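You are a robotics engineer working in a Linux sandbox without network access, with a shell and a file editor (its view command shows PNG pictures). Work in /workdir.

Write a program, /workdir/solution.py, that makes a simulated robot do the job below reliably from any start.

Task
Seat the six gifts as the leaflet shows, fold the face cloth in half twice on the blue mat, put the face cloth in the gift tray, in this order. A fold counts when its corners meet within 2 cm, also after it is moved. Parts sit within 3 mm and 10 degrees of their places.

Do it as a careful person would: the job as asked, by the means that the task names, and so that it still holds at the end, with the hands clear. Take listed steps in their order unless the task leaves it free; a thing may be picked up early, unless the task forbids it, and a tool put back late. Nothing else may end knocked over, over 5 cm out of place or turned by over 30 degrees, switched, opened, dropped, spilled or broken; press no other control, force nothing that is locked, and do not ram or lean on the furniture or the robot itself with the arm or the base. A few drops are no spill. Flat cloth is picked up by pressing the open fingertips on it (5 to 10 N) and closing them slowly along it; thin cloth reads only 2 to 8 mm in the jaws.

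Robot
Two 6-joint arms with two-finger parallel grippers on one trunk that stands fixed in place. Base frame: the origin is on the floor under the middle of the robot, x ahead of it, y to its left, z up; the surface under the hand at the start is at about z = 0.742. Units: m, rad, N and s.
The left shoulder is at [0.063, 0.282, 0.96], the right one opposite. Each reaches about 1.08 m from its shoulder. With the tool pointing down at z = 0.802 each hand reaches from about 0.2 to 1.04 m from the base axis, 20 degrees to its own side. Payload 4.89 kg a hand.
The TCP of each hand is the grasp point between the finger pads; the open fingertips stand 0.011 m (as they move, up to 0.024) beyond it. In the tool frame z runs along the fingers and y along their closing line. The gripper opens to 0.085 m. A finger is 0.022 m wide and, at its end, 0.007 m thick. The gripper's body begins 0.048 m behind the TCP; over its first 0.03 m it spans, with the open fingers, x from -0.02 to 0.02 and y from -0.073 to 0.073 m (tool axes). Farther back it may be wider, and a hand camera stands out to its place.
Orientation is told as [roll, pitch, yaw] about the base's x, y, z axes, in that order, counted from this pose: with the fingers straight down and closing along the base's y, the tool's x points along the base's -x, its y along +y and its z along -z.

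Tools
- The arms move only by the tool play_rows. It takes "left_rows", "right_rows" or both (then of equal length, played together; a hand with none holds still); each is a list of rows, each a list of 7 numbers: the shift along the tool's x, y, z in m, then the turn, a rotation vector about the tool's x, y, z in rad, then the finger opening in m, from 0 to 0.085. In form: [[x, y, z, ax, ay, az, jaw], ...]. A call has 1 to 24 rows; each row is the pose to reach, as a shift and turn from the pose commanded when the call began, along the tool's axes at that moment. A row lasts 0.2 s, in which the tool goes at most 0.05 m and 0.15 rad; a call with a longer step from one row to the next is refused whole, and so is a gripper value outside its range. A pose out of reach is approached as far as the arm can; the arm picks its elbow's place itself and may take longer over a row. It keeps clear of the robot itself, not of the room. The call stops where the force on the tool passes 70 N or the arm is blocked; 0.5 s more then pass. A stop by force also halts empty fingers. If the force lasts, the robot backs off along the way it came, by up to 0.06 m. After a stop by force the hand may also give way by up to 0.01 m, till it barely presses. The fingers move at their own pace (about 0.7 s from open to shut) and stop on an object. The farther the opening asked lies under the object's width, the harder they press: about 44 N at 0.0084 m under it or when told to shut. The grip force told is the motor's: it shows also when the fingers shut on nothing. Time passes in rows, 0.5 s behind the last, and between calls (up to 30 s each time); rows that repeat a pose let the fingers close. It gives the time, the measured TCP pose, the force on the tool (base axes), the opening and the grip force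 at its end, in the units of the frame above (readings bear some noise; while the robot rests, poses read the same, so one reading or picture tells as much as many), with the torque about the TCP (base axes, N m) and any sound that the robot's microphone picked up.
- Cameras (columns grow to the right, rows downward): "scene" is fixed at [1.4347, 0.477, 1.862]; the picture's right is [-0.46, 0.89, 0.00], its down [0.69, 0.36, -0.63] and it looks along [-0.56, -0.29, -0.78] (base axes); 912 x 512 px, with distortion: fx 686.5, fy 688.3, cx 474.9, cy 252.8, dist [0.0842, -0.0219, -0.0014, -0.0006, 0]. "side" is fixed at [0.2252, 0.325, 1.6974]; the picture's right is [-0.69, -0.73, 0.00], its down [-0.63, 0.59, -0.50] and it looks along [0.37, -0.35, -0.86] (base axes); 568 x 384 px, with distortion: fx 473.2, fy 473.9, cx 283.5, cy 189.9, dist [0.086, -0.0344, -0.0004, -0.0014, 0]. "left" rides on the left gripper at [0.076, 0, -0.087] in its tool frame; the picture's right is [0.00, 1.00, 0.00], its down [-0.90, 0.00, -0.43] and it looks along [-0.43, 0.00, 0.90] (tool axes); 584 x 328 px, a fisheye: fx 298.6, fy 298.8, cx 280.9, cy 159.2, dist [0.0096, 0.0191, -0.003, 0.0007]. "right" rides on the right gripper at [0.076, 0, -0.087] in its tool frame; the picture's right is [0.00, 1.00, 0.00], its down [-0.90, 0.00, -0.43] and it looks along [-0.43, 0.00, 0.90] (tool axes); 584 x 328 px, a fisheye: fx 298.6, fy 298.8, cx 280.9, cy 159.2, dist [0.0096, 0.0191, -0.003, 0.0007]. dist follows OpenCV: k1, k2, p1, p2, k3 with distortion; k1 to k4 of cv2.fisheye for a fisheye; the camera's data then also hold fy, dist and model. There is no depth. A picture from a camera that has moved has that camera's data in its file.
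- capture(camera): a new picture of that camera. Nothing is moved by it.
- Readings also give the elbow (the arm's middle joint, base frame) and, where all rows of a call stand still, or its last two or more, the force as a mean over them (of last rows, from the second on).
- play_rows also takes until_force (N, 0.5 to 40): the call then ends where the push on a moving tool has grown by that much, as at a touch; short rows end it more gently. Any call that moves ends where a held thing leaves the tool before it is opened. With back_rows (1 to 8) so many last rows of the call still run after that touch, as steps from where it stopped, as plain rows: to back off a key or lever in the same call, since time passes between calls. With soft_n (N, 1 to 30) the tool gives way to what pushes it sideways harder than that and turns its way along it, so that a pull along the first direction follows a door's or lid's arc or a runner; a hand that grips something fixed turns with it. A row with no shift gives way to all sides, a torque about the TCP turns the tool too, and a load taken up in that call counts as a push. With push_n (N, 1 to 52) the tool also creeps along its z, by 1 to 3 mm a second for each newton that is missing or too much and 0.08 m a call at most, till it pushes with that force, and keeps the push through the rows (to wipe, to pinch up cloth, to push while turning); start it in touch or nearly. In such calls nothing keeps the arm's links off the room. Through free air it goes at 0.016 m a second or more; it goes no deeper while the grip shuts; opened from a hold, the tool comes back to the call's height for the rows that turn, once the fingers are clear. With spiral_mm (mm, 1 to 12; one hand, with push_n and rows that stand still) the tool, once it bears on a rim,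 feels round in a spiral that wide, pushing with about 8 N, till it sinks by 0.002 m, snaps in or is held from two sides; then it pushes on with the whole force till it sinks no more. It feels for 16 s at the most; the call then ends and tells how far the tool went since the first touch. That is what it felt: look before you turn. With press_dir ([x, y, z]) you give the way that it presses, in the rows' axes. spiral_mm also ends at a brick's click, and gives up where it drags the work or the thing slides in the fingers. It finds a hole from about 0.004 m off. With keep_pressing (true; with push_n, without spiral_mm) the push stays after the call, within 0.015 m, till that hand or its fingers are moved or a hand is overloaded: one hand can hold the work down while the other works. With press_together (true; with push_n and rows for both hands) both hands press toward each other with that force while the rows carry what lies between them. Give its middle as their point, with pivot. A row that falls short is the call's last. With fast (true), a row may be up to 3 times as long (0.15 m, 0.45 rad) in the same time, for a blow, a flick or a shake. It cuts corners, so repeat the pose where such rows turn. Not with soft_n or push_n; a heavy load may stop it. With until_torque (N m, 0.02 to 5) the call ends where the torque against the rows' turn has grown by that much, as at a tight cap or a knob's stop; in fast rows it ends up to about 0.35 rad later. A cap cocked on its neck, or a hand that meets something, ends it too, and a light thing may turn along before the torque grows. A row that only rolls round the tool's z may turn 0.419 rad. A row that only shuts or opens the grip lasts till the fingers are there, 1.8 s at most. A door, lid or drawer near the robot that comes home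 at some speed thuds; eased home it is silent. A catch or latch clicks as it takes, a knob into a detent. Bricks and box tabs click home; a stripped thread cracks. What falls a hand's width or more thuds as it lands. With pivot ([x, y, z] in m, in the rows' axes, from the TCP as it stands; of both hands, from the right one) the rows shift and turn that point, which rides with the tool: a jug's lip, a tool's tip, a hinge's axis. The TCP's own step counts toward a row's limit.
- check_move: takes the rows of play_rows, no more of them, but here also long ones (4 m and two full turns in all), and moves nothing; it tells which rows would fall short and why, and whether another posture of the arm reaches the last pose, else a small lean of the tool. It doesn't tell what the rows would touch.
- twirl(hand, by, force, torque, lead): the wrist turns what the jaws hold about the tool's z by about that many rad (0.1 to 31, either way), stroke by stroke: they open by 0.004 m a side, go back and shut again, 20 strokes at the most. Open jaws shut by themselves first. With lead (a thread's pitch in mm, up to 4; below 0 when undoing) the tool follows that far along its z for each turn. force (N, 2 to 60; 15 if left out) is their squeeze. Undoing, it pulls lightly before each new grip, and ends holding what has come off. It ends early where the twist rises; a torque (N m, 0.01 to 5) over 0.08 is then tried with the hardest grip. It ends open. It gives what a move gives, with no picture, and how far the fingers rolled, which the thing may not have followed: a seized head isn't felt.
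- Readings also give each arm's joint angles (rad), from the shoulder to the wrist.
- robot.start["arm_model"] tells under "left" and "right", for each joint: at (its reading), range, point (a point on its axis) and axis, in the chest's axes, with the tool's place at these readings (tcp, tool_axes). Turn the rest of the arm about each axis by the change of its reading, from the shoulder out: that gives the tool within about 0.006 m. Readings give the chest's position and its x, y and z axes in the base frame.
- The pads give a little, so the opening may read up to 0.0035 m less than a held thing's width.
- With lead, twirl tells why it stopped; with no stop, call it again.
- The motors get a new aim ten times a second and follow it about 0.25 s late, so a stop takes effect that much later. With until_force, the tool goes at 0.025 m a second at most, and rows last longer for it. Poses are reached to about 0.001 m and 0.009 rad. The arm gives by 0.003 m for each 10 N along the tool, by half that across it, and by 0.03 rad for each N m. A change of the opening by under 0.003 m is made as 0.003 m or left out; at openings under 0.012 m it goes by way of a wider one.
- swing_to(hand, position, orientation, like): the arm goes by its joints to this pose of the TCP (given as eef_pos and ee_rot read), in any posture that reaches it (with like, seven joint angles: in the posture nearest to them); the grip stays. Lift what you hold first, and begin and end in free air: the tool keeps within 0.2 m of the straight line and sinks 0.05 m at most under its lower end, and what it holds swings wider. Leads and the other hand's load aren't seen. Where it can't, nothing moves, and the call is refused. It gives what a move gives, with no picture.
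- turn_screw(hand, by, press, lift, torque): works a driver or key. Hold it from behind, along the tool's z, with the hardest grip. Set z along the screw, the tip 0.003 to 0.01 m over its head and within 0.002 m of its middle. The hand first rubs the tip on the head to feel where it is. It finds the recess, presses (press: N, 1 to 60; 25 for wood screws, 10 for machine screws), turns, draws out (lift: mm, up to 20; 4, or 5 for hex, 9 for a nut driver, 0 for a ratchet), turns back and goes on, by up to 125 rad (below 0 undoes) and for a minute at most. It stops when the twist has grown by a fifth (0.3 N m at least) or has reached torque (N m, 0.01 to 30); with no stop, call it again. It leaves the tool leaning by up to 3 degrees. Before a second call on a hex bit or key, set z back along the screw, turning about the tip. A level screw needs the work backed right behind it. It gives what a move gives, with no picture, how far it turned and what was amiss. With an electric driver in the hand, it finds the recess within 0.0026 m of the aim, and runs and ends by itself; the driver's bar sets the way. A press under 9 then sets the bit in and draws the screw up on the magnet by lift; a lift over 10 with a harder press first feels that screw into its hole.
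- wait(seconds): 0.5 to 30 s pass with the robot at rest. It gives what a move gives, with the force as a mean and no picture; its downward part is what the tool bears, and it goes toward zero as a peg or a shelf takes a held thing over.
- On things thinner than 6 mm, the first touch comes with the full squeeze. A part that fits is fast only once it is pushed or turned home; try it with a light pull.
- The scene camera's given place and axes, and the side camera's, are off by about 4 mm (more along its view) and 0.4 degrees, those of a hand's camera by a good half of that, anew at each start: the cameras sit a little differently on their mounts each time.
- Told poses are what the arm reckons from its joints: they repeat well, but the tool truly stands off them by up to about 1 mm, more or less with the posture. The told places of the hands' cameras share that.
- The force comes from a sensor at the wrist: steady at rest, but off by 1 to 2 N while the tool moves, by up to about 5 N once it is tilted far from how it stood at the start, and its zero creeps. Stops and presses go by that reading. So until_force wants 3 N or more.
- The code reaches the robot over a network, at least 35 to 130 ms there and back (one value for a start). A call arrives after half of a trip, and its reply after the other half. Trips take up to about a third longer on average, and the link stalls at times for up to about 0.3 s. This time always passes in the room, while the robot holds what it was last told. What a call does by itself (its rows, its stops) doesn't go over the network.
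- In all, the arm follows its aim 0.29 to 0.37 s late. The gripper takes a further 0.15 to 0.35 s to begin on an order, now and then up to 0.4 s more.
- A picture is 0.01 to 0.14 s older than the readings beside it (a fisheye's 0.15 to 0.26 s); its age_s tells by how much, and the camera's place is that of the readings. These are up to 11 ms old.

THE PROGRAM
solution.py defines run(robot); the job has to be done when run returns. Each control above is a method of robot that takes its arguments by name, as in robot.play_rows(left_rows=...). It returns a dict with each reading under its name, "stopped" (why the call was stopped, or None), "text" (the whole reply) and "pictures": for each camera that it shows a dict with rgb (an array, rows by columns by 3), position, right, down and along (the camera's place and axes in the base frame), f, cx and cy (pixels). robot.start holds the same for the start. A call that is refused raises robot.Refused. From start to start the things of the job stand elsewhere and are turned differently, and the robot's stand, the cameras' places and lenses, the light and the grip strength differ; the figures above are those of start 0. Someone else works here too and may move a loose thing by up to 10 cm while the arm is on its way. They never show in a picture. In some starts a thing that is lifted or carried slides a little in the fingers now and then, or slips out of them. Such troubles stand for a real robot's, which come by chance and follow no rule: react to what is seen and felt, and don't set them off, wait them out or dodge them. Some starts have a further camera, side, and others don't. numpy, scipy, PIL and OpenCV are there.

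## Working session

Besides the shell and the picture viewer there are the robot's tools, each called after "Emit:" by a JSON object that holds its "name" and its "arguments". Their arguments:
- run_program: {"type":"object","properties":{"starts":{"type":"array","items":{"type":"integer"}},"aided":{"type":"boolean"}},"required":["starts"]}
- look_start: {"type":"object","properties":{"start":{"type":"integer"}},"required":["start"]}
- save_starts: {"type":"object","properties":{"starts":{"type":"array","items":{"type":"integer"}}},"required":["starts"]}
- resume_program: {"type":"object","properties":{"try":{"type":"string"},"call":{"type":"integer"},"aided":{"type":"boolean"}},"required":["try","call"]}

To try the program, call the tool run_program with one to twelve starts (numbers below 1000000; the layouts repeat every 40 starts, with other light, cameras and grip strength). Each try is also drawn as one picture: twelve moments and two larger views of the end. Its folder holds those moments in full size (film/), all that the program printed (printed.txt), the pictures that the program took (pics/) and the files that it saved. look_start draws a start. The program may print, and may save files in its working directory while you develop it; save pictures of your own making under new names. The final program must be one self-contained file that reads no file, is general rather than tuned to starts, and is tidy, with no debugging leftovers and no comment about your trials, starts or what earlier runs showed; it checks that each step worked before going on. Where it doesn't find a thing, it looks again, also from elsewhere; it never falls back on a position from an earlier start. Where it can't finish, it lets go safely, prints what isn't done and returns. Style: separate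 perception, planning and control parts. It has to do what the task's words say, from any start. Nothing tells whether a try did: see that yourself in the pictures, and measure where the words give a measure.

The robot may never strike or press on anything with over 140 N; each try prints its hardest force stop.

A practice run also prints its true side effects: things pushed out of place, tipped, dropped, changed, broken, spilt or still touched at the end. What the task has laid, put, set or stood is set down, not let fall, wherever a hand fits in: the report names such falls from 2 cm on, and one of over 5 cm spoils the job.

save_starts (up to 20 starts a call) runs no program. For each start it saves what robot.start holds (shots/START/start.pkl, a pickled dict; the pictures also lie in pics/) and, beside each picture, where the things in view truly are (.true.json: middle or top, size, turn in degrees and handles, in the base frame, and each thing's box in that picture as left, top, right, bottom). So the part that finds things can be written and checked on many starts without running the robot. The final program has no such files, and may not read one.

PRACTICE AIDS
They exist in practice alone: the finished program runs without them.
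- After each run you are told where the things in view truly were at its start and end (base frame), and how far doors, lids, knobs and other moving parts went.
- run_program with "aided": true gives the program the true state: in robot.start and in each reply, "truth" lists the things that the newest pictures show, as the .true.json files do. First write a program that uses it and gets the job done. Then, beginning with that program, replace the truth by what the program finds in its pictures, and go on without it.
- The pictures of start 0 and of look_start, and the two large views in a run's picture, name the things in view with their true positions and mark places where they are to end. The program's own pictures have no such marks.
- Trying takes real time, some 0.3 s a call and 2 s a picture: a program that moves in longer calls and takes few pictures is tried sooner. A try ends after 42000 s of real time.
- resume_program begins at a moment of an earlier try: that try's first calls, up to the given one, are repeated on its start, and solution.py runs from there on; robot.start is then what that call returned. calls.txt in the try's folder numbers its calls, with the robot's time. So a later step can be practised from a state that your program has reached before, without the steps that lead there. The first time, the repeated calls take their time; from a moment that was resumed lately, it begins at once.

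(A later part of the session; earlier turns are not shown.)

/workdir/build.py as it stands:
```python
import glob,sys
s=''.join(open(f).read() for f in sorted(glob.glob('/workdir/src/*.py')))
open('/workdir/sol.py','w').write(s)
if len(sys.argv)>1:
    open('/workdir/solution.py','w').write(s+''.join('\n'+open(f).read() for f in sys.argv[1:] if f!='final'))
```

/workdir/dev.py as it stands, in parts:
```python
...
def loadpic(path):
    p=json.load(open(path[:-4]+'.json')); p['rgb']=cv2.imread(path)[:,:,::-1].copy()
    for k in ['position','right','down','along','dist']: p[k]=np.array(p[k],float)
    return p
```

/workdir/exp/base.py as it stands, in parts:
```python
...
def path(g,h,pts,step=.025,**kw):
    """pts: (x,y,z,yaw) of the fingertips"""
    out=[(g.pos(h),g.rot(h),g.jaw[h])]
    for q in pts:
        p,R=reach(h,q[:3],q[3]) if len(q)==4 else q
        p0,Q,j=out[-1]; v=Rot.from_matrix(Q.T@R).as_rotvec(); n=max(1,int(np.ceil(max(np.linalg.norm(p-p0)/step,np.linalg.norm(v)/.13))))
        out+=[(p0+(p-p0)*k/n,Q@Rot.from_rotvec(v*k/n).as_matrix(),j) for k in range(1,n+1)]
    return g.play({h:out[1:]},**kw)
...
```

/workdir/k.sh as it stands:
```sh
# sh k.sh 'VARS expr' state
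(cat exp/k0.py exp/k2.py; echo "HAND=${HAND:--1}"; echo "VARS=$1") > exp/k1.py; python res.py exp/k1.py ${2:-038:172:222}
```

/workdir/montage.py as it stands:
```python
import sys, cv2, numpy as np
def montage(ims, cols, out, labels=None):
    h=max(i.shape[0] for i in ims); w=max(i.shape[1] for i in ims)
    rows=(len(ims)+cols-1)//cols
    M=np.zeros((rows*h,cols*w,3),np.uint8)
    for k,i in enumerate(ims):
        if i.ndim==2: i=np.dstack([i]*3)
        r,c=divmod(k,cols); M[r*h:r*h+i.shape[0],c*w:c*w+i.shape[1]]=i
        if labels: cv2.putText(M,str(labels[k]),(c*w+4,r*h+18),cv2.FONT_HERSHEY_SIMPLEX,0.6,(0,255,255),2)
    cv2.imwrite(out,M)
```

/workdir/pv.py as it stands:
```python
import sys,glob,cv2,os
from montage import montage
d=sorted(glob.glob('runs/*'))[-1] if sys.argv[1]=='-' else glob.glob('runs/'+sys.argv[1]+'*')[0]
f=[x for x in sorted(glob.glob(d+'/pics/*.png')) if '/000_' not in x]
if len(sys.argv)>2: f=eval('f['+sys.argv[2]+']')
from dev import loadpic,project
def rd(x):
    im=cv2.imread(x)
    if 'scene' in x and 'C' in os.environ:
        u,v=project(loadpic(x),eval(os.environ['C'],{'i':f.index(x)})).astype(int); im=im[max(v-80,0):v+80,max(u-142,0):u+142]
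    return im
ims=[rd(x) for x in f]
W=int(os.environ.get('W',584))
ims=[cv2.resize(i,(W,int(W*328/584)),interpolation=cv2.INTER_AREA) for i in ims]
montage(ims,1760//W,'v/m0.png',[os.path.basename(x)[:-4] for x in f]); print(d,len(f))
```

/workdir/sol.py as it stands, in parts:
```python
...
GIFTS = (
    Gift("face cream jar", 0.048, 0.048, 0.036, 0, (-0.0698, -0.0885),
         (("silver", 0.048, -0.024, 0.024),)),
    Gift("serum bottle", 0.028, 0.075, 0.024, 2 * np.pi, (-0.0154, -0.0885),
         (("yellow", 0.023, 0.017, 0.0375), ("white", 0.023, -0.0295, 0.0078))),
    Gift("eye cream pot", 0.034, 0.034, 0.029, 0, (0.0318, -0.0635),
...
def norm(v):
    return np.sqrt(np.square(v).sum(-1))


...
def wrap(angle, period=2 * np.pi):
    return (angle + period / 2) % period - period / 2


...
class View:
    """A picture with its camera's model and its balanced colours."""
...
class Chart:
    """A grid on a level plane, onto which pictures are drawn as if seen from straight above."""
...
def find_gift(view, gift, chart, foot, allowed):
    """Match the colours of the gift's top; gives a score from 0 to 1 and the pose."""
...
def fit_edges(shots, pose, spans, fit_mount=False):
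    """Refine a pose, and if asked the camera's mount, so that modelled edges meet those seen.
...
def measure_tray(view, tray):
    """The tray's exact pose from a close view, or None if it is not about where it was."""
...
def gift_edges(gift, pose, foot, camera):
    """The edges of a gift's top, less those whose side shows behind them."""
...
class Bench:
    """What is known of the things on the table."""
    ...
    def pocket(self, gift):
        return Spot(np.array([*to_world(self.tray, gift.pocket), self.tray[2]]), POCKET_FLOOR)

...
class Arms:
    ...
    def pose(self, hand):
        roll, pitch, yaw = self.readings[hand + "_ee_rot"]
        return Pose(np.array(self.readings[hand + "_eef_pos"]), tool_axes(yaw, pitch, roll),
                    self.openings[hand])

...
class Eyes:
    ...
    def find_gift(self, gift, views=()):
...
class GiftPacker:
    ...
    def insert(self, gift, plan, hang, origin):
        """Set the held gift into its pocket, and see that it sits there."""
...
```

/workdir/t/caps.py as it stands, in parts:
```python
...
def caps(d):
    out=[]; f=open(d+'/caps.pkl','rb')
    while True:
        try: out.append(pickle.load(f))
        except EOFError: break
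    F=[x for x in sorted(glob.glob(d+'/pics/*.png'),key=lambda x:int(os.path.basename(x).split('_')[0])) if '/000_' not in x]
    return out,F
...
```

Emit:
{"name": "resume_program", "arguments": {"try": "038_start172", "call": 222, "aided": true}}

```text
start 172: the program ran to its end; ended at 679 s after 68 calls; force stops 0; side effects: none; picture: runs/044_start172/film.png
truly, at the start (base frame, m): gift tray middle [0.441, 0.103, 0.759], turned -176.0 degrees; face cream jar middle [0.655, 0.274, 0.76], turned -22.0 degrees; serum bottle middle [0.76, -0.015, 0.754], turned -12.0 degrees; eye cream pot middle [0.484, 0.313, 0.756], turned 114.0 degrees; lip balm pot middle [0.618, 0.107, 0.756], turned 166.0 degrees; guest soap middle [0.687, -0.028, 0.754], turned 65.0 degrees; guest soap middle [0.616, 0.177, 0.754], turned -180.0 degrees; face cloth middle [0.893, 0.249, 0.771], its own corners [[0.947, 0.3, 0.745], [0.865, 0.208, 0.747], [0.814, 0.17, 0.745], [0.953, 0.222, 0.759]], 23% lying open; blue mat top [0.669, 0.142, 0.742], turned -169.0 degrees; gift tray top [0.445, 0.05, 0.746], turned -176.0 degrees; gift leaflet middle [0.672, -0.212, 0.873], turned -172.0 degrees
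truly, at the end (base frame, m): gift tray middle [0.437, 0.107, 0.759], turned -176.0 degrees; face cream jar middle [0.5, 0.199, 0.784], turned -18.0 degrees; serum bottle middle [0.447, 0.196, 0.778], turned -176.0 degrees; eye cream pot middle [0.402, 0.168, 0.78], turned 122.0 degrees; lip balm pot middle [0.399, 0.219, 0.78], turned 176.0 degrees; guest soap middle [0.357, 0.166, 0.778], turned 3.0 degrees; guest soap middle [0.354, 0.215, 0.778], turned -176.0 degrees; face cloth middle [0.709, 0.087, 0.761], its own corners [[0.675, 0.014, 0.755], [0.684, 0.01, 0.749], [0.687, 0.02, 0.745], [0.697, 0.016, 0.757]], 23% lying open; blue mat top [0.669, 0.142, 0.742], turned -169.0 degrees; gift tray top [0.441, 0.054, 0.746], turned -176.0 degrees; gift leaflet middle [0.672, -0.212, 0.873], turned -172.0 degrees
```

```bash
cd /workdir && grep -v "cloth area\|aim" runs/044*/log.txt | cut -c1-200; W=440 python pv.py 044 '3:'
```

```text
[229 t543]    scoop [('l', 7.6, 35, 'tilt 0.00')]
[235 t560] CARRY d22e20 du [-10  -5  -6] dv [ 5  5 10] z [13 22 32 35] w [7.6] S 15 15 off [ 5 13] sides [130 140 143 103] sl 0.0 open 0.23 top 0.789
[246 t581]   PAT [(0.08, 0, 0, 0.016), (0.04, 0, 0, 0.016)] du [-9 -4 -5] dv [ 6  5 11] z [ 3  7 14 19] S 16 sides [126 135 138 108] open 0.25 top 0.781
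[257 t609]   PAT [(0.07, 0, 0.06, 0.017)] du [-6 -1 -3] dv [4 3 6] z [ 3  7 13 20] S 15 sides [126 136 136 109] open 0.25 top 0.779
[262 t622]    scoop [('l', 12.2, 38, 'tilt 0.00')]
[268 t638] CARRY d28e20 du [-3  2 -3] dv [1 0 3] z [ 5  6 15 21] w [12.2] S 15 20 off [0 0] sides [143 124 143 124] sl 0.0 open 0.22 top 0.794
[279 t661]   PAT [(0.07, 0, 0.06, 0.017)] du [ 0  2 -1] dv [-1  0  4] z [ 3  6 14 18] S 20 sides [114 130 145 117] open 0.24 top 0.783
[290 t679]   PAT [(0.035, 0, 0.03, 0.016)] du [ 0  3 -3] dv [ 0 -1  2] z [ 3  7 13 15] S 22 sides [108 133 149 117] open 0.23 top 0.784
[290 t679] real 478
runs/044_start172 11
```

View /workdir/v/m0.png

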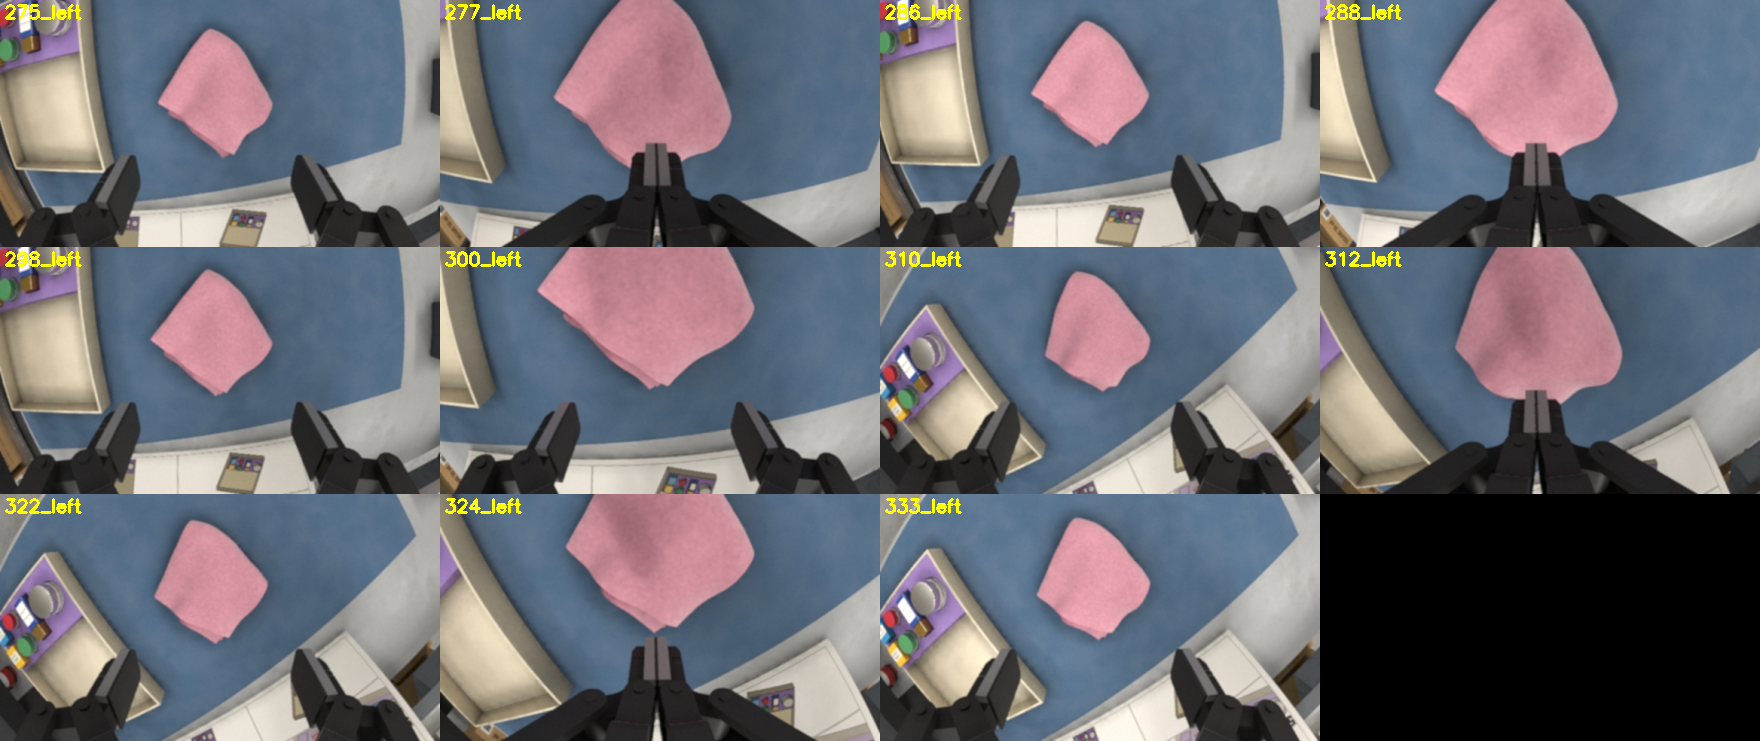

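```bash
cd /workdir && sh k.sh "[dict(name='hem e30',side=(0,3),inset=.03,depth=.05,shut=0,end=.03,open=.075,watch=1)]+[dict(name='hem e30',side=(0,3),inset=.03,depth=.05,shut=0,end=.03,open=.075)]*3"
```

```text
(no output)
```

Emit:
{"name": "resume_program", "arguments": {"try": "038_start172", "call": 222, "aided": true}}

```text
start 172: the program ran to its end; ended at 647 s after 59 calls; force stops 0; side effects: none; picture: runs/045_start172/film.png
truly, at the start (base frame, m): gift tray middle [0.441, 0.103, 0.759], turned -176.0 degrees; face cream jar middle [0.655, 0.274, 0.76], turned -22.0 degrees; serum bottle middle [0.76, -0.015, 0.754], turned -12.0 degrees; eye cream pot middle [0.484, 0.313, 0.756], turned 114.0 degrees; lip balm pot middle [0.618, 0.107, 0.756], turned 166.0 degrees; guest soap middle [0.687, -0.028, 0.754], turned 65.0 degrees; guest soap middle [0.616, 0.177, 0.754], turned -180.0 degrees; face cloth middle [0.893, 0.249, 0.771], its own corners [[0.947, 0.3, 0.745], [0.865, 0.208, 0.747], [0.814, 0.17, 0.745], [0.953, 0.222, 0.759]], 23% lying open; blue mat top [0.669, 0.142, 0.742], turned -169.0 degrees; gift tray top [0.445, 0.05, 0.746], turned -176.0 degrees; gift leaflet middle [0.672, -0.212, 0.873], turned -172.0 degrees
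truly, at the end (base frame, m): gift tray middle [0.437, 0.107, 0.759], turned -176.0 degrees; face cream jar middle [0.5, 0.199, 0.784], turned -18.0 degrees; serum bottle middle [0.447, 0.196, 0.778], turned -176.0 degrees; eye cream pot middle [0.402, 0.168, 0.78], turned 122.0 degrees; lip balm pot middle [0.399, 0.219, 0.78], turned 176.0 degrees; guest soap middle [0.357, 0.166, 0.778], turned 3.0 degrees; guest soap middle [0.354, 0.215, 0.778], turned -176.0 degrees; face cloth middle [0.711, 0.069, 0.759], its own corners [[0.65, 0.016, 0.76], [0.648, 0.015, 0.75], [0.658, 0.027, 0.747], [0.658, 0.015, 0.767]], 26% lying open; blue mat top [0.669, 0.142, 0.742], turned -169.0 degrees; gift tray top [0.441, 0.054, 0.746], turned -176.0 degrees; gift leaflet middle [0.672, -0.212, 0.873], turned -172.0 degrees
```

```bash
cd /workdir && grep -v "cloth area\|aim" runs/045*/log.txt | cut -c1-200; W=352 python pv.py 045 '3:'
```

```text
[229 t538]   f [-0.7  0.8  3.9] 62 [[-8, -22, -4], [-19, -30, 4], [-19, -25, 9], [-8, -21, 15]]
[231 t541]   f [ 2.3 -4.3  4.2] 39 [[-8, -22, -3], [-17, -32, 6], [-17, -29, 19], [-7, -19, 37]]
[233 t544]   f [ 2.  -3.7  6.9] 14 [[-13, -11, -2], [-17, -25, -3], [-12, -32, 24], [-3, -28, 34]]
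[235 t546]   f [ 1.5 -1.5 -0.3] 13 [[-14, -11, -1], [-18, -24, -2], [-12, -32, 25], [-3, -28, 34]]
[238 t553]   f [ 1.  -1.6  0. ] 13 [[-7, -15, 0], [-6, -29, -3], [1, -31, 27], [8, -27, 35]]
[240 t555]   f [ 1.2 -1.7 -0.8] 13 [[-8, -15, 0], [-7, -29, -3], [1, -31, 27], [7, -27, 35]]
[242 t558]   f [ 1.5 -1.3 -0.6] 13 [[-8, -15, -1], [-6, -29, -3], [1, -31, 27], [7, -27, 35]]
[244 t561]   f [ 1.  -1.1  0.3] 75 [[9, -41, -24], [8, -48, 1], [1, -41, 12], [8, -35, 18]]
[246 t564]   f [-0.6 -0.7 -0.3] 75 [[3, -38, -119], [0, -51, -115], [1, -50, -101], [13, -45, -93]]
[248 t566] CARRY hem e30 du [-2 -2 -1] dv [ 5  9 12] z [ 5  9 23 31] w [14.1] S 15 14 off [ 7 13] sides [129 125 133 141] sl 0.0 open 0.27 top 0.782
[253 t576]    scoop [('l', 11.0, 39, 'tilt 0.00')]
[259 t592] CARRY hem e30 du [0 1 3] dv [ 2  3 -1] z [ 7 17 23 35] w [11.0] S 14 15 off [ 9 17] sides [131 123 138 126] sl 0.0 open 0.25 top 0.788
[264 t603]    scoop [('l', 15.2, 37, 'tilt 0.00')]
[270 t620] CARRY hem e30 du [1 5 7] dv [4 2 2] z [ 3  8 15 30] w [15.2] S 15 20 off [ 8 16] sides [126 121 138 121] sl 0.0 open 0.24 top 0.793
[275 t630]    scoop [('l', 12.5, 36, 'tilt 0.00')]
[281 t647] CARRY hem e30 du [-2 -8 -8] dv [-1 -1 -1] z [ 5  8 18 25] w [12.5] S 20 16 off [ 2 16] sides [125 124 137 130] sl 0.0 open 0.26 top 0.779
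[281 t647] real 496
runs/045_start172 16
```

View /workdir/v/m0.png

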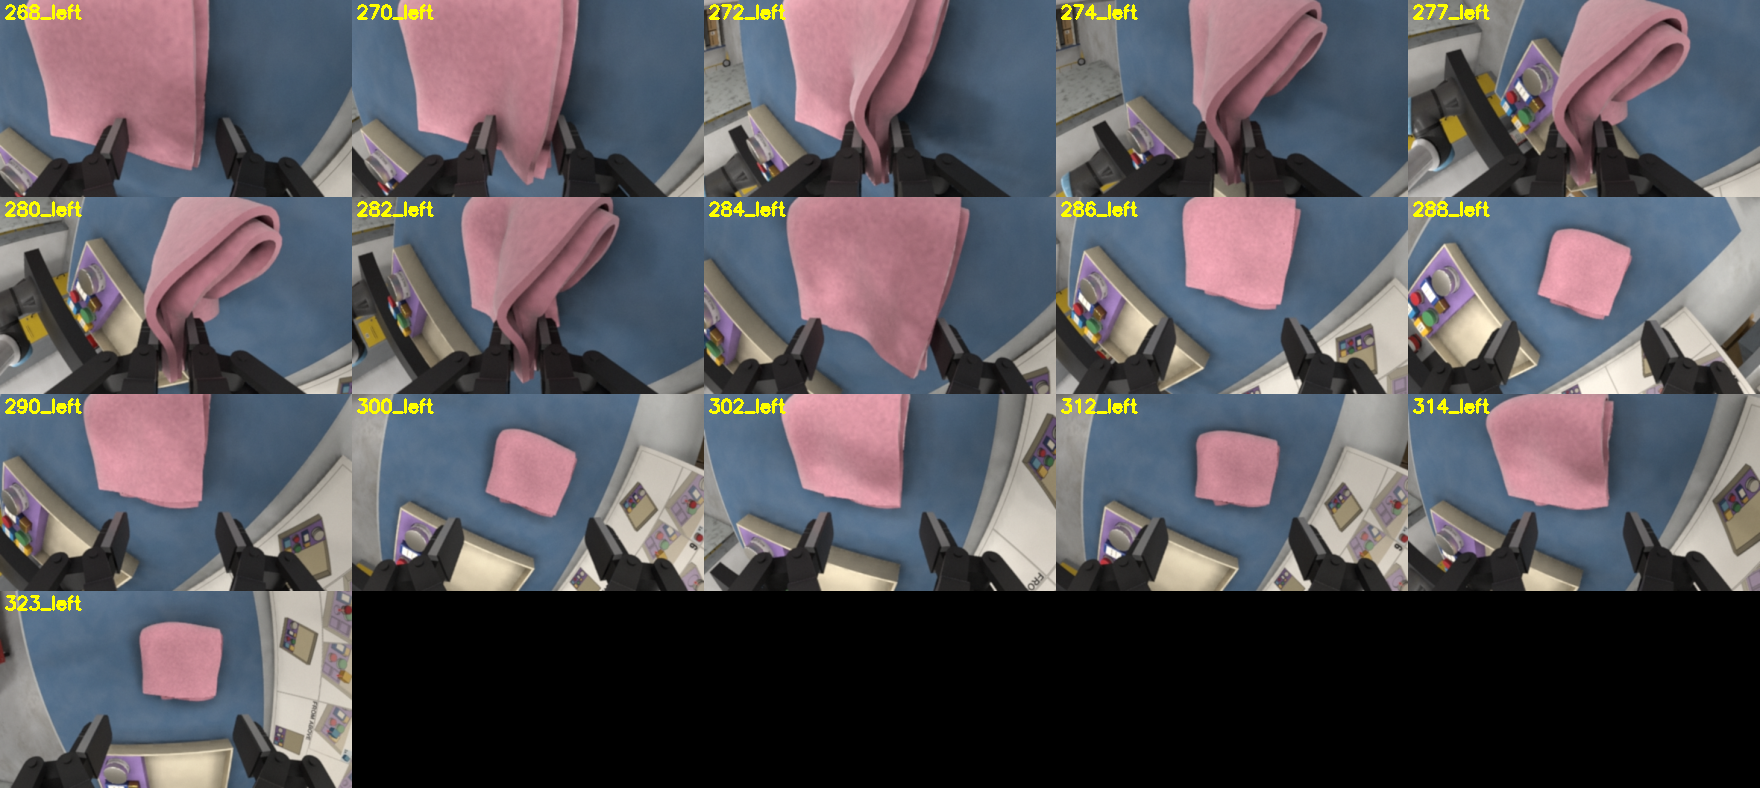

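```bash
cd /workdir && cat src/20_see.py
```

```text
# ======================================================================================
# Perception
# ======================================================================================

# Chroma is (log red/green, log blue/green). Pictures are balanced so that the mat has this one.
MAT_CHROMA = np.array([-0.23, 0.19])

# Each colour: hue and its tolerance in degrees, least and most saturation, least and most
# log brightness over the mat's.
COLOURS = {
    "mat": (140, 25, 0.16, 0.45, -0.9, 0.4),
    "purple": (62, 22, 0.22, 0.9, -1.0, 1.0),
    "cream": (290, 45, 0.07, 0.35, -0.1, 2.0),
    "pink": (12, 24, 0.17, 0.75, -1.0, 2.0),
    "white": (0, 180, -1.0, 0.18, -0.1, 2.0),
    "silver": (0, 180, -1.0, 0.18, -0.3, 2.0),
    "green": (218, 28, 0.2, 3.0, -0.8, 2.0),
    "red": (4, 22, 0.5, 3.0, -1.0, 2.0),
    "yellow": (285, 25, 0.3, 3.0, -1.0, 2.0),
    "azure": (155, 18, 0.46, 3.0, -0.5, 2.0),
}

# Mixes of red, green and blue that are higher on a colour than on what may lie around it.
CONTRASTS = {
    "purple": (0, -1, 1), "silver": (0, 1, -1), "white": (0.25, 0, 0.25), "green": (-0.5, 1, -0.5),
    "red": (0.5, -0.5, 0), "yellow": (0.25, 0.25, -0.5), "azure": (-0.7, 0.2, 0.5),
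    "cream": (0.6, 0, -0.25),
}


class View:
    """A picture with its camera's model and its balanced colours."""

    def __init__(self, picture, balance=None, mount=None, opening=None):
        self.picture = picture
        self.origin = np.array(picture["position"], float)
        self.axes = np.array([picture[k] for k in ("right", "down", "along")], float)
        self.mount = np.zeros(6) if mount is None else mount
        self.rgb = np.asarray(picture["rgb"], np.float32)
        logs = np.log(cv2.GaussianBlur(self.rgb, (0, 0), 0.7) + 4)
        tone = np.dstack([logs[..., 0] - logs[..., 1], logs[..., 2] - logs[..., 1], logs.mean(-1)])
        self.balance = self._balance(tone, balance)
        self.tone = (tone - self.balance).astype(np.float32)
        self.clear = np.ones(tone.shape[:2], np.float32)
        if opening is not None:
            self._hide_fingers(opening)
        self._masks = {}

    @staticmethod
    def _balance(tone, earlier):
        pixels = tone[::3, ::3].reshape(-1, 3)
        centre = MAT_CHROMA
        for radius in (0.16, 0.1, 0.08):
            near = pixels[norm(pixels[:, :2] - centre[:2]) < radius]
            if len(near) < 0.03 * len(pixels):
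                return np.array([0.0, 0.0, 4.65]) if earlier is None else earlier
            centre = np.median(near, 0)
        return centre - [*MAT_CHROMA, 0.0]

    def _hide_fingers(self, opening):
        tool = self.axes.T @ CAMERA_AXES
        half, tip = opening / 2, finger_reach(opening)
        pad = [(x, y, z) for x in (-0.0125, 0.013) for y, z in (
            (half - 0.001, tip + 0.002), (half + 0.01, tip + 0.002), (half + 0.016, -0.02),
            (half - 0.001, -0.02))]
        link = [(x, y, z) for x in (-0.014, 0.016) for y, z in (
            (half, tip - 0.04), (half + 0.022, tip - 0.04), (0.072, -0.06), (0.012, -0.06))]
        for part, side in itertools.product((pad, link), (1, -1)):
            corners = self.origin + (np.array(part) * [1, side, 1] - CAMERA_PLACE) @ tool.T
            hull = cv2.convexHull(self.project(corners).astype(np.int32))
            cv2.fillConvexPoly(self.clear, hull, 0.0)

    def project(self, points, mount=None):
        """The pixels at which points of the base frame appear."""
        mount = self.mount if mount is None else mount
        seen = (np.asarray(points, float) - self.origin) @ self.axes.T - mount[:3]
        x, y, z = np.moveaxis(seen + np.cross(seen, mount[3:]), -1, 0)
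        lens = self.picture
        k = list(lens.get("dist", ())) + [0.0] * 5
        if lens.get("model") == "fisheye":
            off_axis = np.maximum(np.hypot(x, y), 1e-9)
            angle = np.minimum(np.arctan2(off_axis, z), 1.6)
            t = angle ** 2
            scale = angle * (1 + t * (k[0] + t * (k[1] + t * (k[2] + t * k[3])))) / off_axis
            u, v = x * scale, y * scale
        else:
            a, b = np.clip(np.stack([x, y]) / np.maximum(z, 1e-3), -3, 3)
            t = np.minimum(a * a + b * b, 2.0)
            scale = 1 + t * (k[0] + t * (k[1] + t * k[4]))
            u = a * scale + 2 * k[2] * a * b + k[3] * (t + 2 * a * a)
            v = b * scale + 2 * k[3] * a * b + k[2] * (t + 2 * b * b)
        return np.stack([lens["f"] * u + lens["cx"], lens.get("fy", lens["f"]) * v + lens["cy"]], -1)

    def mask(self, colour):
        """Where the picture has this colour; "seen" is all that the fingers leave clear."""
        if colour == "seen":
            return self.clear
        if colour not in self._masks:
            hue, spread, pale, vivid, dark, bright = COLOURS[colour]
            u, v, level = np.moveaxis(self.tone, -1, 0)
            strength = np.hypot(u, v)
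            match = ((np.abs(wrap(np.arctan2(v, u) - np.radians(hue))) <= np.radians(spread))
                     & (strength > pale) & (strength < vivid) & (level > dark) & (level < bright))
            if colour == "pink":  # in bright light its red is cut off, and only its blue tinge tells
                match |= (self.rgb[..., 0] > 243) & (self.rgb[..., 1] < 247) & (u > 0.02) & (v > 0.04)
            self._masks[colour] = self.clear * match
        return self._masks[colour]

    def shade(self):
        return np.log(self.rgb @ np.float32([0.25, 0.6, 0.15]) + 4)

    def contrast(self, colour):
        red, blue, level = self.balance
        gains = np.exp((red + blue) / 3 - level - np.array([red, 0.0, blue]))
        return self.rgb @ np.float32(gains * CONTRASTS[colour])


def sample(image, pixels):
    pixels = pixels.astype(np.float32)
    return cv2.remap(image, pixels[..., 0], pixels[..., 1], cv2.INTER_LINEAR)


class Chart:
    """A grid on a level plane, onto which pictures are drawn as if seen from straight above."""

    def __init__(self, pose, size, cell):
        self.pose, self.cell = np.asarray(pose, float), cell
        self.half = np.round(np.asarray(size) / 2 / cell).astype(int)
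        columns, rows = (np.arange(2 * h + 1) for h in self.half)
        self.points = self.place(np.stack(np.meshgrid(columns, rows), -1))

    def place(self, cells):
        return to_world(self.pose, (np.asarray(cells) - self.half) * self.cell)

    def cells(self, points):
        return to_local(self.pose, points) / self.cell + self.half

    def draw(self, view, colours, z):
        pixels = view.project(at_height(self.points, z))
        return {colour: sample(view.mask(colour), pixels) for colour in colours}

    def cover(self, layer, polygon, angle):
        """For each cell: the layer's sum under the polygon put there, as an area."""
        corners = turned(polygon, angle - self.pose[2]) / self.cell
        reach = np.ceil(np.abs(corners).max(0)).astype(int)
        fine = np.zeros(4 * (2 * reach[::-1] + 1), np.float32)
        cv2.fillConvexPoly(fine, np.round((corners + reach) * 4 + 1.5).astype(np.int32), 1.0)
        kernel = cv2.resize(fine, None, fx=0.25, fy=0.25, interpolation=cv2.INTER_AREA)
        kernel *= area(polygon) / kernel.sum()
        return cv2.filter2D(layer, -1, kernel, borderType=cv2.BORDER_CONSTANT)

    def best(self, score, angles):
        """The pose with the highest score, where score(angle) rates every cell."""
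        found = []
        for angle in angles:
            _, top, _, cell = cv2.minMaxLoc(score(angle))
            found.append((top, np.array([*self.place(cell), angle])))
        return max(found, key=lambda f: f[0])

    def search(self, score, period, step):
        if not period:
            return self.best(score, [0.0])
        _, pose = self.best(score, np.arange(0, period, step))
        return self.best(score, pose[2] + np.linspace(-0.8, 0.8, 9) * step)


def area(polygon):
    return cv2.contourArea(np.asarray(polygon, np.float32))


def find_mat(views):
    chart = Chart((0.75, 0.0, 0.0), (1.5, 2.0), 0.005)
    layers = [chart.draw(view, ("mat", "seen"), TABLE) for view in views]
    blue, seen = (np.max([layer[k] for layer in layers], 0) for k in ("mat", "seen"))
    votes = 1.6 * blue - 0.6 * seen
    score, pose = chart.search(lambda a: chart.cover(votes, centred_box(MAT), a), np.pi, 0.05)
    return pose if score > 0.3 * MAT.prod() else None


def find_tray(view, mat, earlier=None):
    """A score from 0 to 1 and the tray's rough pose, turned about as it was earlier."""
    chart = Chart(mat, MAT + 0.2, 0.003)
    layer = chart.draw(view, ("purple", "cream", "mat"), INSERT_TOP)
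    insert, compartment = box(*INSERT), box(*COMPARTMENT)

    def score(angle):
        if earlier is not None and np.cos(angle - earlier[2]) < 0:
            return np.zeros_like(layer["mat"])
        purple = chart.cover(layer["purple"] - layer["mat"], insert, angle) / area(insert)
        cream = chart.cover(layer["cream"] - layer["mat"], compartment, angle) / area(compartment)
        return purple * (0.75 + 0.25 * cream)

    return chart.search(score, 2 * np.pi, 0.1)


def leaflet_side(views, mat):
    """At which long side of the mat the leaflet stands: 1 for the mat's +y, or -1."""
    rim, outward = along_outline(box(-0.5, 0.5, 0, 1), 0.1)
    spots = np.stack([rim - 0.04 * outward, rim + 0.04 * outward])
    flat, z = spots * [LEAFLET_WIDTH, LEAFLET_DEPTH], TABLE + spots[..., 1] * LEAFLET_HEIGHT
    guesses = list(itertools.product((1, -1), np.arange(-0.2, 0.21, 0.015),
                                     np.arange(-0.01, 0.051, 0.01), np.arange(-0.09, 0.091, 0.03)))
    points = np.array([
        at_height(to_world(mat, side * to_world(np.array([x, MAT[1] / 2 + gap, twist]), flat)), z)
        for side, x, gap, twist in guesses])
    scores = np.zeros(len(guesses))
    for view in views:
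        pixels = view.project(points).reshape(len(guesses), -1, 2)
        paper = view.mask("white") * np.clip(view.tone[..., 2], 0, 0.6)
        bright, seen = (sample(image, pixels).reshape(len(guesses), 2, -1)
                        for image in (paper, view.clear))
        scores += (np.clip(bright[:, 0] - bright[:, 1], -0.2, 0.2) * seen.min(1)).mean(1)
    return guesses[scores.argmax()][0]


def top_outline(gift, margin=0.0):
    if not gift.period:
        return disc(gift.width + 2 * margin)
    return centred_box(np.array([gift.width, gift.length]) + 2 * margin)


def band_outline(gift, band):
    _, width, start, end = band
    return box(-width / 2, width / 2, start, end) if gift.period else disc(width)


def find_gift(view, gift, chart, foot, allowed):
    """Match the colours of the gift's top; gives a score from 0 to 1 and the pose."""
    own = {band[0] for band in gift.bands}
    layer = chart.draw(view, own | {"seen"}, foot + gift.height)
    alike = np.max([layer[colour] for colour in own] + [0.6 * (1 - layer["seen"])], 0)
    inner, outer = top_outline(gift, 0.003), top_outline(gift, 0.011)

    def score(angle):
        shares = [chart.cover(layer[band[0]], band_outline(gift, band), angle)
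                  / area(band_outline(gift, band)) for band in gift.bands]
        around = chart.cover(alike, outer, angle) - chart.cover(alike, inner, angle)
        inside = np.prod(np.clip(shares, 0, 1), 0) ** (1 / len(shares))
        return np.float32(allowed * inside * (1 - around / (area(outer) - area(inner))))

    return chart.search(score, gift.period, 0.2)


Edge = namedtuple("Edge", "points normals z colour")


def trace_edge(view, edge, pose, span):
    """Look for a modelled edge along its normals.

    Gives the pixels found, the normals in the picture, which points are in view and which of
    those show an edge.
    """
    steps = np.linspace(-span, span, 2 * int(span / 0.00025) + 1)
    lines = edge.points[:, None] + edge.normals[:, None] * steps[:, None]
    pixels = view.project(at_height(to_world(pose, lines), edge.z))
    fall = -ndimage.gaussian_filter1d(sample(view.contrast(edge.colour), pixels), 2.5, order=1)
    peak = np.clip(fall.argmax(1), 1, len(steps) - 2)
    rows = np.arange(len(peak))
    before, top, after = (fall[rows, peak + k] for k in (-1, 0, 1))
    across = (pixels[rows, peak + 1] - pixels[rows, peak - 1]) / 2
    fraction = np.clip((after - before) / np.maximum(2 * (2 * top - before - after), 1e-9), -1, 1)
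    in_view = sample(view.clear, pixels).min(1) > 0.99
    found = pixels[rows, peak] + fraction[:, None] * across
    return found, unit(across), in_view, in_view & (top > 0.012)


def fit_edges(shots, pose, spans, fit_mount=False):
    """Refine a pose, and if asked the camera's mount, so that modelled edges meet those seen.

    shots are pairs of a view and an edge. Gives the pose, the mount, and for each shot how many
    points agree with the fit and how many are in view.
    """
    guess = np.concatenate([pose, shots[0][0].mount])
    doubt = np.array([0.02, 0.02, 0.3] + [0.0015] * 3 + [0.002] * 3)[:9 if fit_mount else 3]
    change = np.zeros(len(doubt))

    def state(change):
        return guess + np.pad(change * doubt, (0, 9 - len(doubt)))

    def misses(change):
        q = state(change)
        return [((view.project(at_height(to_world(q, edge.points), edge.z), q[3:]) - found)
                 * across).sum(1)[shown]
                for (view, edge), (found, across, _, shown) in zip(shots, traces)]

    def costs(change):
        miss, scale = np.concatenate(misses(change)), span / 0.0025
        return np.concatenate([np.sign(miss) * scale * np.log1p((miss / scale) ** 2) ** 0.5, change])

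    for span in spans:
        for view, _ in shots:
            view.mount = state(change)[3:]
        traces = [trace_edge(view, edge, state(change), span) for view, edge in shots]
        change = least_squares(costs, change, max_nfev=30).x
    counts = [((np.abs(miss) < 1.3).sum(), trace[2].sum())
              for miss, trace in zip(misses(change), traces)]
    return state(change)[:3], state(change)[3:], np.array(counts)


def tray_shots(view, tray):
    """The insert's outline (its inner side's foot, if that shows) and the tray's far rims."""
    camera, shots = to_local(tray, view.origin), []
    for outline, colour, top in ((box(*INSERT), "purple", INSERT_TOP),
                                 (centred_box(TRAY), "cream", TRAY_RIM)):
        points, normals = along_outline(outline, 0.004, 0.004)
        facing = ((camera - points) * normals).sum(1) > 0
        for outward in ((0, -1), (1, 0), (0, 1), (-1, 0)):
            side = (normals @ outward > 0.5) & ~(facing & (colour == "cream"))
            z = TRAY_FLOOR if outward == (0, 1) and facing[side].any() else top
            shots.append((view, Edge(points[side], normals[side], z, colour)))
    return [(view, edge) for view, edge in shots if len(edge.points)]


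def measure_tray(view, tray):
    """The tray's exact pose from a close view, or None if it is not about where it was."""
    shots = tray_shots(view, tray)
    pose, _, counts = fit_edges(shots, tray, (0.008, 0.004, 0.002))
    ends = np.array([abs(edge.normals[0, 0]) > 0.5 for _, edge in shots])
    chart = Chart(pose, (0.4, 0.5), 0.003)
    purple = chart.draw(view, ["purple"], INSERT_TOP)["purple"]
    x, y = np.moveaxis(to_local(pose, chart.points), -1, 0)
    stray = (np.abs(x) > INSERT[1] + 0.006) | (y < INSERT[2] - 0.006) | (y > INSERT[3] + 0.025)
    agrees = all(agreeing >= max(10, 0.35 * in_view)
                 for agreeing, in_view in (counts[ends].sum(0), counts[~ends].sum(0)))
    return pose if agrees and purple[stray].sum() < 0.1 * purple.sum() else None


def gift_edges(gift, pose, foot, camera):
    """The edges of a gift's top, less those whose side shows behind them."""
    edges, top = [], foot + gift.height
    for band in gift.bands:
        points, normals = along_outline(band_outline(gift, band), 0.0015, 0.002 * bool(gift.period))
        slant = ((to_local(pose, camera) - points) * normals).sum(1) / (camera[2] - top)
        inner = box_distance(np.zeros(3), (gift.width, gift.length), points + 0.002 * normals) < 0
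        keep = (slant < 0.05) | (inner & bool(gift.period))
        edges.append(Edge(points[keep], normals[keep], top, band[0]))
    return edges


def measure_gift(view, gift, spot):
    """The gift's exact spot from a close view, or None if its top does not show there."""
    edges = gift_edges(gift, spot.pose, spot.foot, view.origin)
    pose, _, counts = fit_edges([(view, edge) for edge in edges], spot.pose, (0.005, 0.003, 0.002))
    agreeing, in_view = counts.sum(0)
    return Spot(pose, spot.foot) if agreeing > max(10, 0.45 * in_view) else None


def sits_in(views, gift, pocket):
    """Whether a gift is down in its pocket; views from two sides also tell its height."""
    chart = Chart(pocket.pose, (0.13, 0.13), 0.001)
    rows, offsets = [(0, 0, 0.05)], [0.0]
    for view in views:
        score, pose = find_gift(view, gift, chart, pocket.foot,
                                norm(chart.points - pocket.pose[:2]) < 0.015)
        spot = measure_gift(view, gift, Spot(pose, pocket.foot)) if score > 0.3 else None
        if spot is None:
            continue
        if gift.period and abs(wrap(spot.pose[2] - pocket.pose[2], gift.period)) > np.radians(8):
            return False
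        ray = at_height(spot.pose, pocket.foot + gift.height) - view.origin
        rows += [(1, 0, -ray[0] / ray[2]), (0, 1, -ray[1] / ray[2])]
        offsets += list(spot.pose[:2] - pocket.pose[:2])
    miss = np.linalg.lstsq(np.array(rows), np.array(offsets), rcond=None)[0]
    return len(rows) > 1 and norm(miss[:2]) < 0.0027 and miss[2] < 0.004


def spot_gift(view, gift, chart, tray):
    """The likeliest spot of a gift on the table, in the compartment or on the insert."""
    x, y = np.moveaxis(to_local(tray, chart.points), -1, 0)
    raised = (np.abs(x) < TRAY[0] / 2) & (y > -TRAY[1] / 2) & (y < INSERT[3])
    found = [(*find_gift(view, gift, chart, foot, allowed), foot)
             for foot, allowed in ((TABLE, ~raised), (INSERT_TOP - 0.004, raised)) if allowed.any()]
    score, pose, foot = max(found, key=lambda f: f[0])
    if box_distance(tray, TRAY, pose) < 0:
        foot = max(foot, TRAY_FLOOR)
    return score, Spot(pose, foot)
```

```bash
cd /workdir && cat t/caps.py t/one.py | cut -c1-220; ls t; grep -n "CHECK" runs/03[158]*/log.txt | cut -c1-200
```

```text
import sys,glob,pickle,os
sys.path.insert(0,'/workdir')
from dev import loadpic,montage
import numpy as np
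def caps(d):
    out=[]; f=open(d+'/caps.pkl','rb')
    while True:
        try: out.append(pickle.load(f))
        except EOFError: break
    F=[x for x in sorted(glob.glob(d+'/pics/*.png'),key=lambda x:int(os.path.basename(x).split('_')[0])) if '/000_' not in x]
    return out,F
if __name__=='__main__':
    C,F=caps(sys.argv[1]); print(len(C),len(F))
    for c,f in list(zip(C,F))[int(sys.argv[2]):int(sys.argv[3])]:
        print(c['n'],os.path.basename(f),c['who'][-2],c['tray'],[(t['centre'],t['yaw']) for t in c['truth'] if t['name']=='gift tray' and 'centre' in t])
import sys; sys.path.insert(0,'/workdir/t')
from caps import *; from sol import *
DS={s['name']:s for s in pickle.load(open('/workdir/v/ds.pkl','rb'))}
def setup(name):
    s=DS[name]; r,k,n=name.split(':'); st=pickle.load(open('/workdir/runs/%s_start%s/state%s.pkl'%(r,k,n),'rb'))
    b=Bench(); b.mat,b.tray,b.leaflet_sides,b.cloth=st['mat'],st['tray'],st['leaf'],st['cloth']; b.seated=set(GIFTS)
    v=View(loadpic(s['f']),None,s['mount'],s['width']); return s,b,v
ba.py
caps.py
col.py
cv2v.py
ds.py
ev.py
feat.py
fplan.py
gap.py
hem.py
hem2.py
hem3.py
hs.py
inhand.py
lay.py
mc.py
moved.py
one.py
pairs.py
plan.py
r65.py
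sqerr.py
states.py
survey.py
tray.py
unf.py
wedge.py
wp.py
runs/031_start103/log.txt:22:[103 t212] CHECK 6 []
runs/031_start104/log.txt:21:[104 t237] CHECK 6 []
runs/031_start80/log.txt:22:[107 t239] CHECK 6 []
runs/031_start88/log.txt:22:[107 t246] CHECK 6 []
runs/031_start91/log.txt:26:[112 t227] CHECK 6 []
runs/035_start121/log.txt:20:[101 t211] CHECK 5 ['err [ 0.3 -0.6] 0deg foot 0.766 tilt 0']
runs/035_start122/log.txt:28:[127 t272] CHECK 5 ['err [-0.8  0.5] -0deg foot 0.766 tilt 0']
runs/035_start122/log.txt:36:[169 t357] CHECK 6 []
runs/035_start123/log.txt:28:[128 t301] CHECK 6 []
runs/035_start126/log.txt:22:[103 t240] CHECK 6 []
runs/035_start129/log.txt:25:[124 t267] CHECK 6 []
runs/035_start134/log.txt:24:[104 t222] CHECK 6 []
runs/038_start160/log.txt:25:[124 t271] CHECK 6 []
runs/038_start164/log.txt:21:[106 t234] CHECK 6 []
runs/038_start166/log.txt:24:[114 t236] CHECK 6 []
runs/038_start170/log.txt:24:[115 t252] CHECK 5 ['err [ 6.8 -0.7] 0deg foot 0.766 tilt 30']
runs/038_start172/log.txt:26:[104 t245] CHECK 6 []
runs/038_start179/log.txt:28:[129 t294] CHECK 6 []
```

```bash
cd /workdir && python build.py && cat > t/chk.py <<'E'
import sys; sys.path.insert(0,'/workdir/t')
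from caps import *; from sol import *
np.set_printoptions(precision=1,suppress=True)
ims=[];names=[]
for d,n in (('035_start121',101),('035_start122',127),('038_start170',115)):
    C,F=caps('runs/'+d)
    S=[(c,f) for c,f in zip(C,F) if 'check_gifts' in c['who'] and n-8<c['n']<=n]
    for c,f in S:
        v=View(loadpic(f),None,c['mount'],c['width']); tray=measure_tray(v,c['tray']); b=Bench(); b.tray=tray; im=cv2.imread(f)
        for g in GIFTS[4:]:
            p=b.pocket(g); chart=Chart(p.pose,(.13,.13),.001); score,pose=find_gift(v,g,chart,p.foot,norm(chart.points-p.pose[:2])<.015)
            edges=gift_edges(g,pose,p.foot,v.origin); q,_,cnt=fit_edges([(v,e) for e in edges],pose,(.005,.003,.002))
            print(d,c['n'],g.name,'%.2f'%score,(pose-p.pose)[:2]*1000,(q-p.pose)[:2]*1000,round(np.degrees(wrap(q[2]-p.pose[2],np.pi))),cnt.sum(0))
        ims.append(im); names.append(d+str(c['n']))
montage(ims,3,'v/m0.png',names)
E
python t/chk.py
```

```text
035_start121 99 honey soap 0.37 [7.9 1.3] [-5.  -1.6] 0 [46 47]
035_start121 99 sea salt soap 0.60 [-0.8 -1.1] [ 0.4 -1. ] 0 [88 88]
035_start121 101 honey soap 0.55 [1.8 1.3] [ 0.1 -0.1] 0 [121 121]
035_start121 101 sea salt soap 0.59 [ 2.1 -0.7] [-0.3 -1.1] 0 [138 138]
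035_start122 125 honey soap 0.56 [3.2 0.2] [ 0.9 -0.2] 0 [102 103]
035_start122 125 sea salt soap 0.64 [ 2.9 -0.8] [ 1.1 -0.6] 0 [118 118]
035_start122 127 honey soap 0.66 [0. 0.] [ 1.3 -0.2] 0 [100 100]
035_start122 127 sea salt soap 0.33 [13.5 -3.7] [-8.2  2.6] 3 [31 31]
038_start170 113 honey soap 0.64 [-6.1  0. ] [-5.8 -1.5] 11 [ 85 103]
038_start170 113 sea salt soap 0.63 [ 0.8 -1.2] [ 0.8 -0.8] 0 [120 120]
038_start170 115 honey soap 0.86 [-3.8  1.7] [-5.5  1.7] -4 [101 120]
038_start170 115 sea salt soap 0.27 [ 1.8 -1.3] [-1.  -1.7] 8 [21 21]
```

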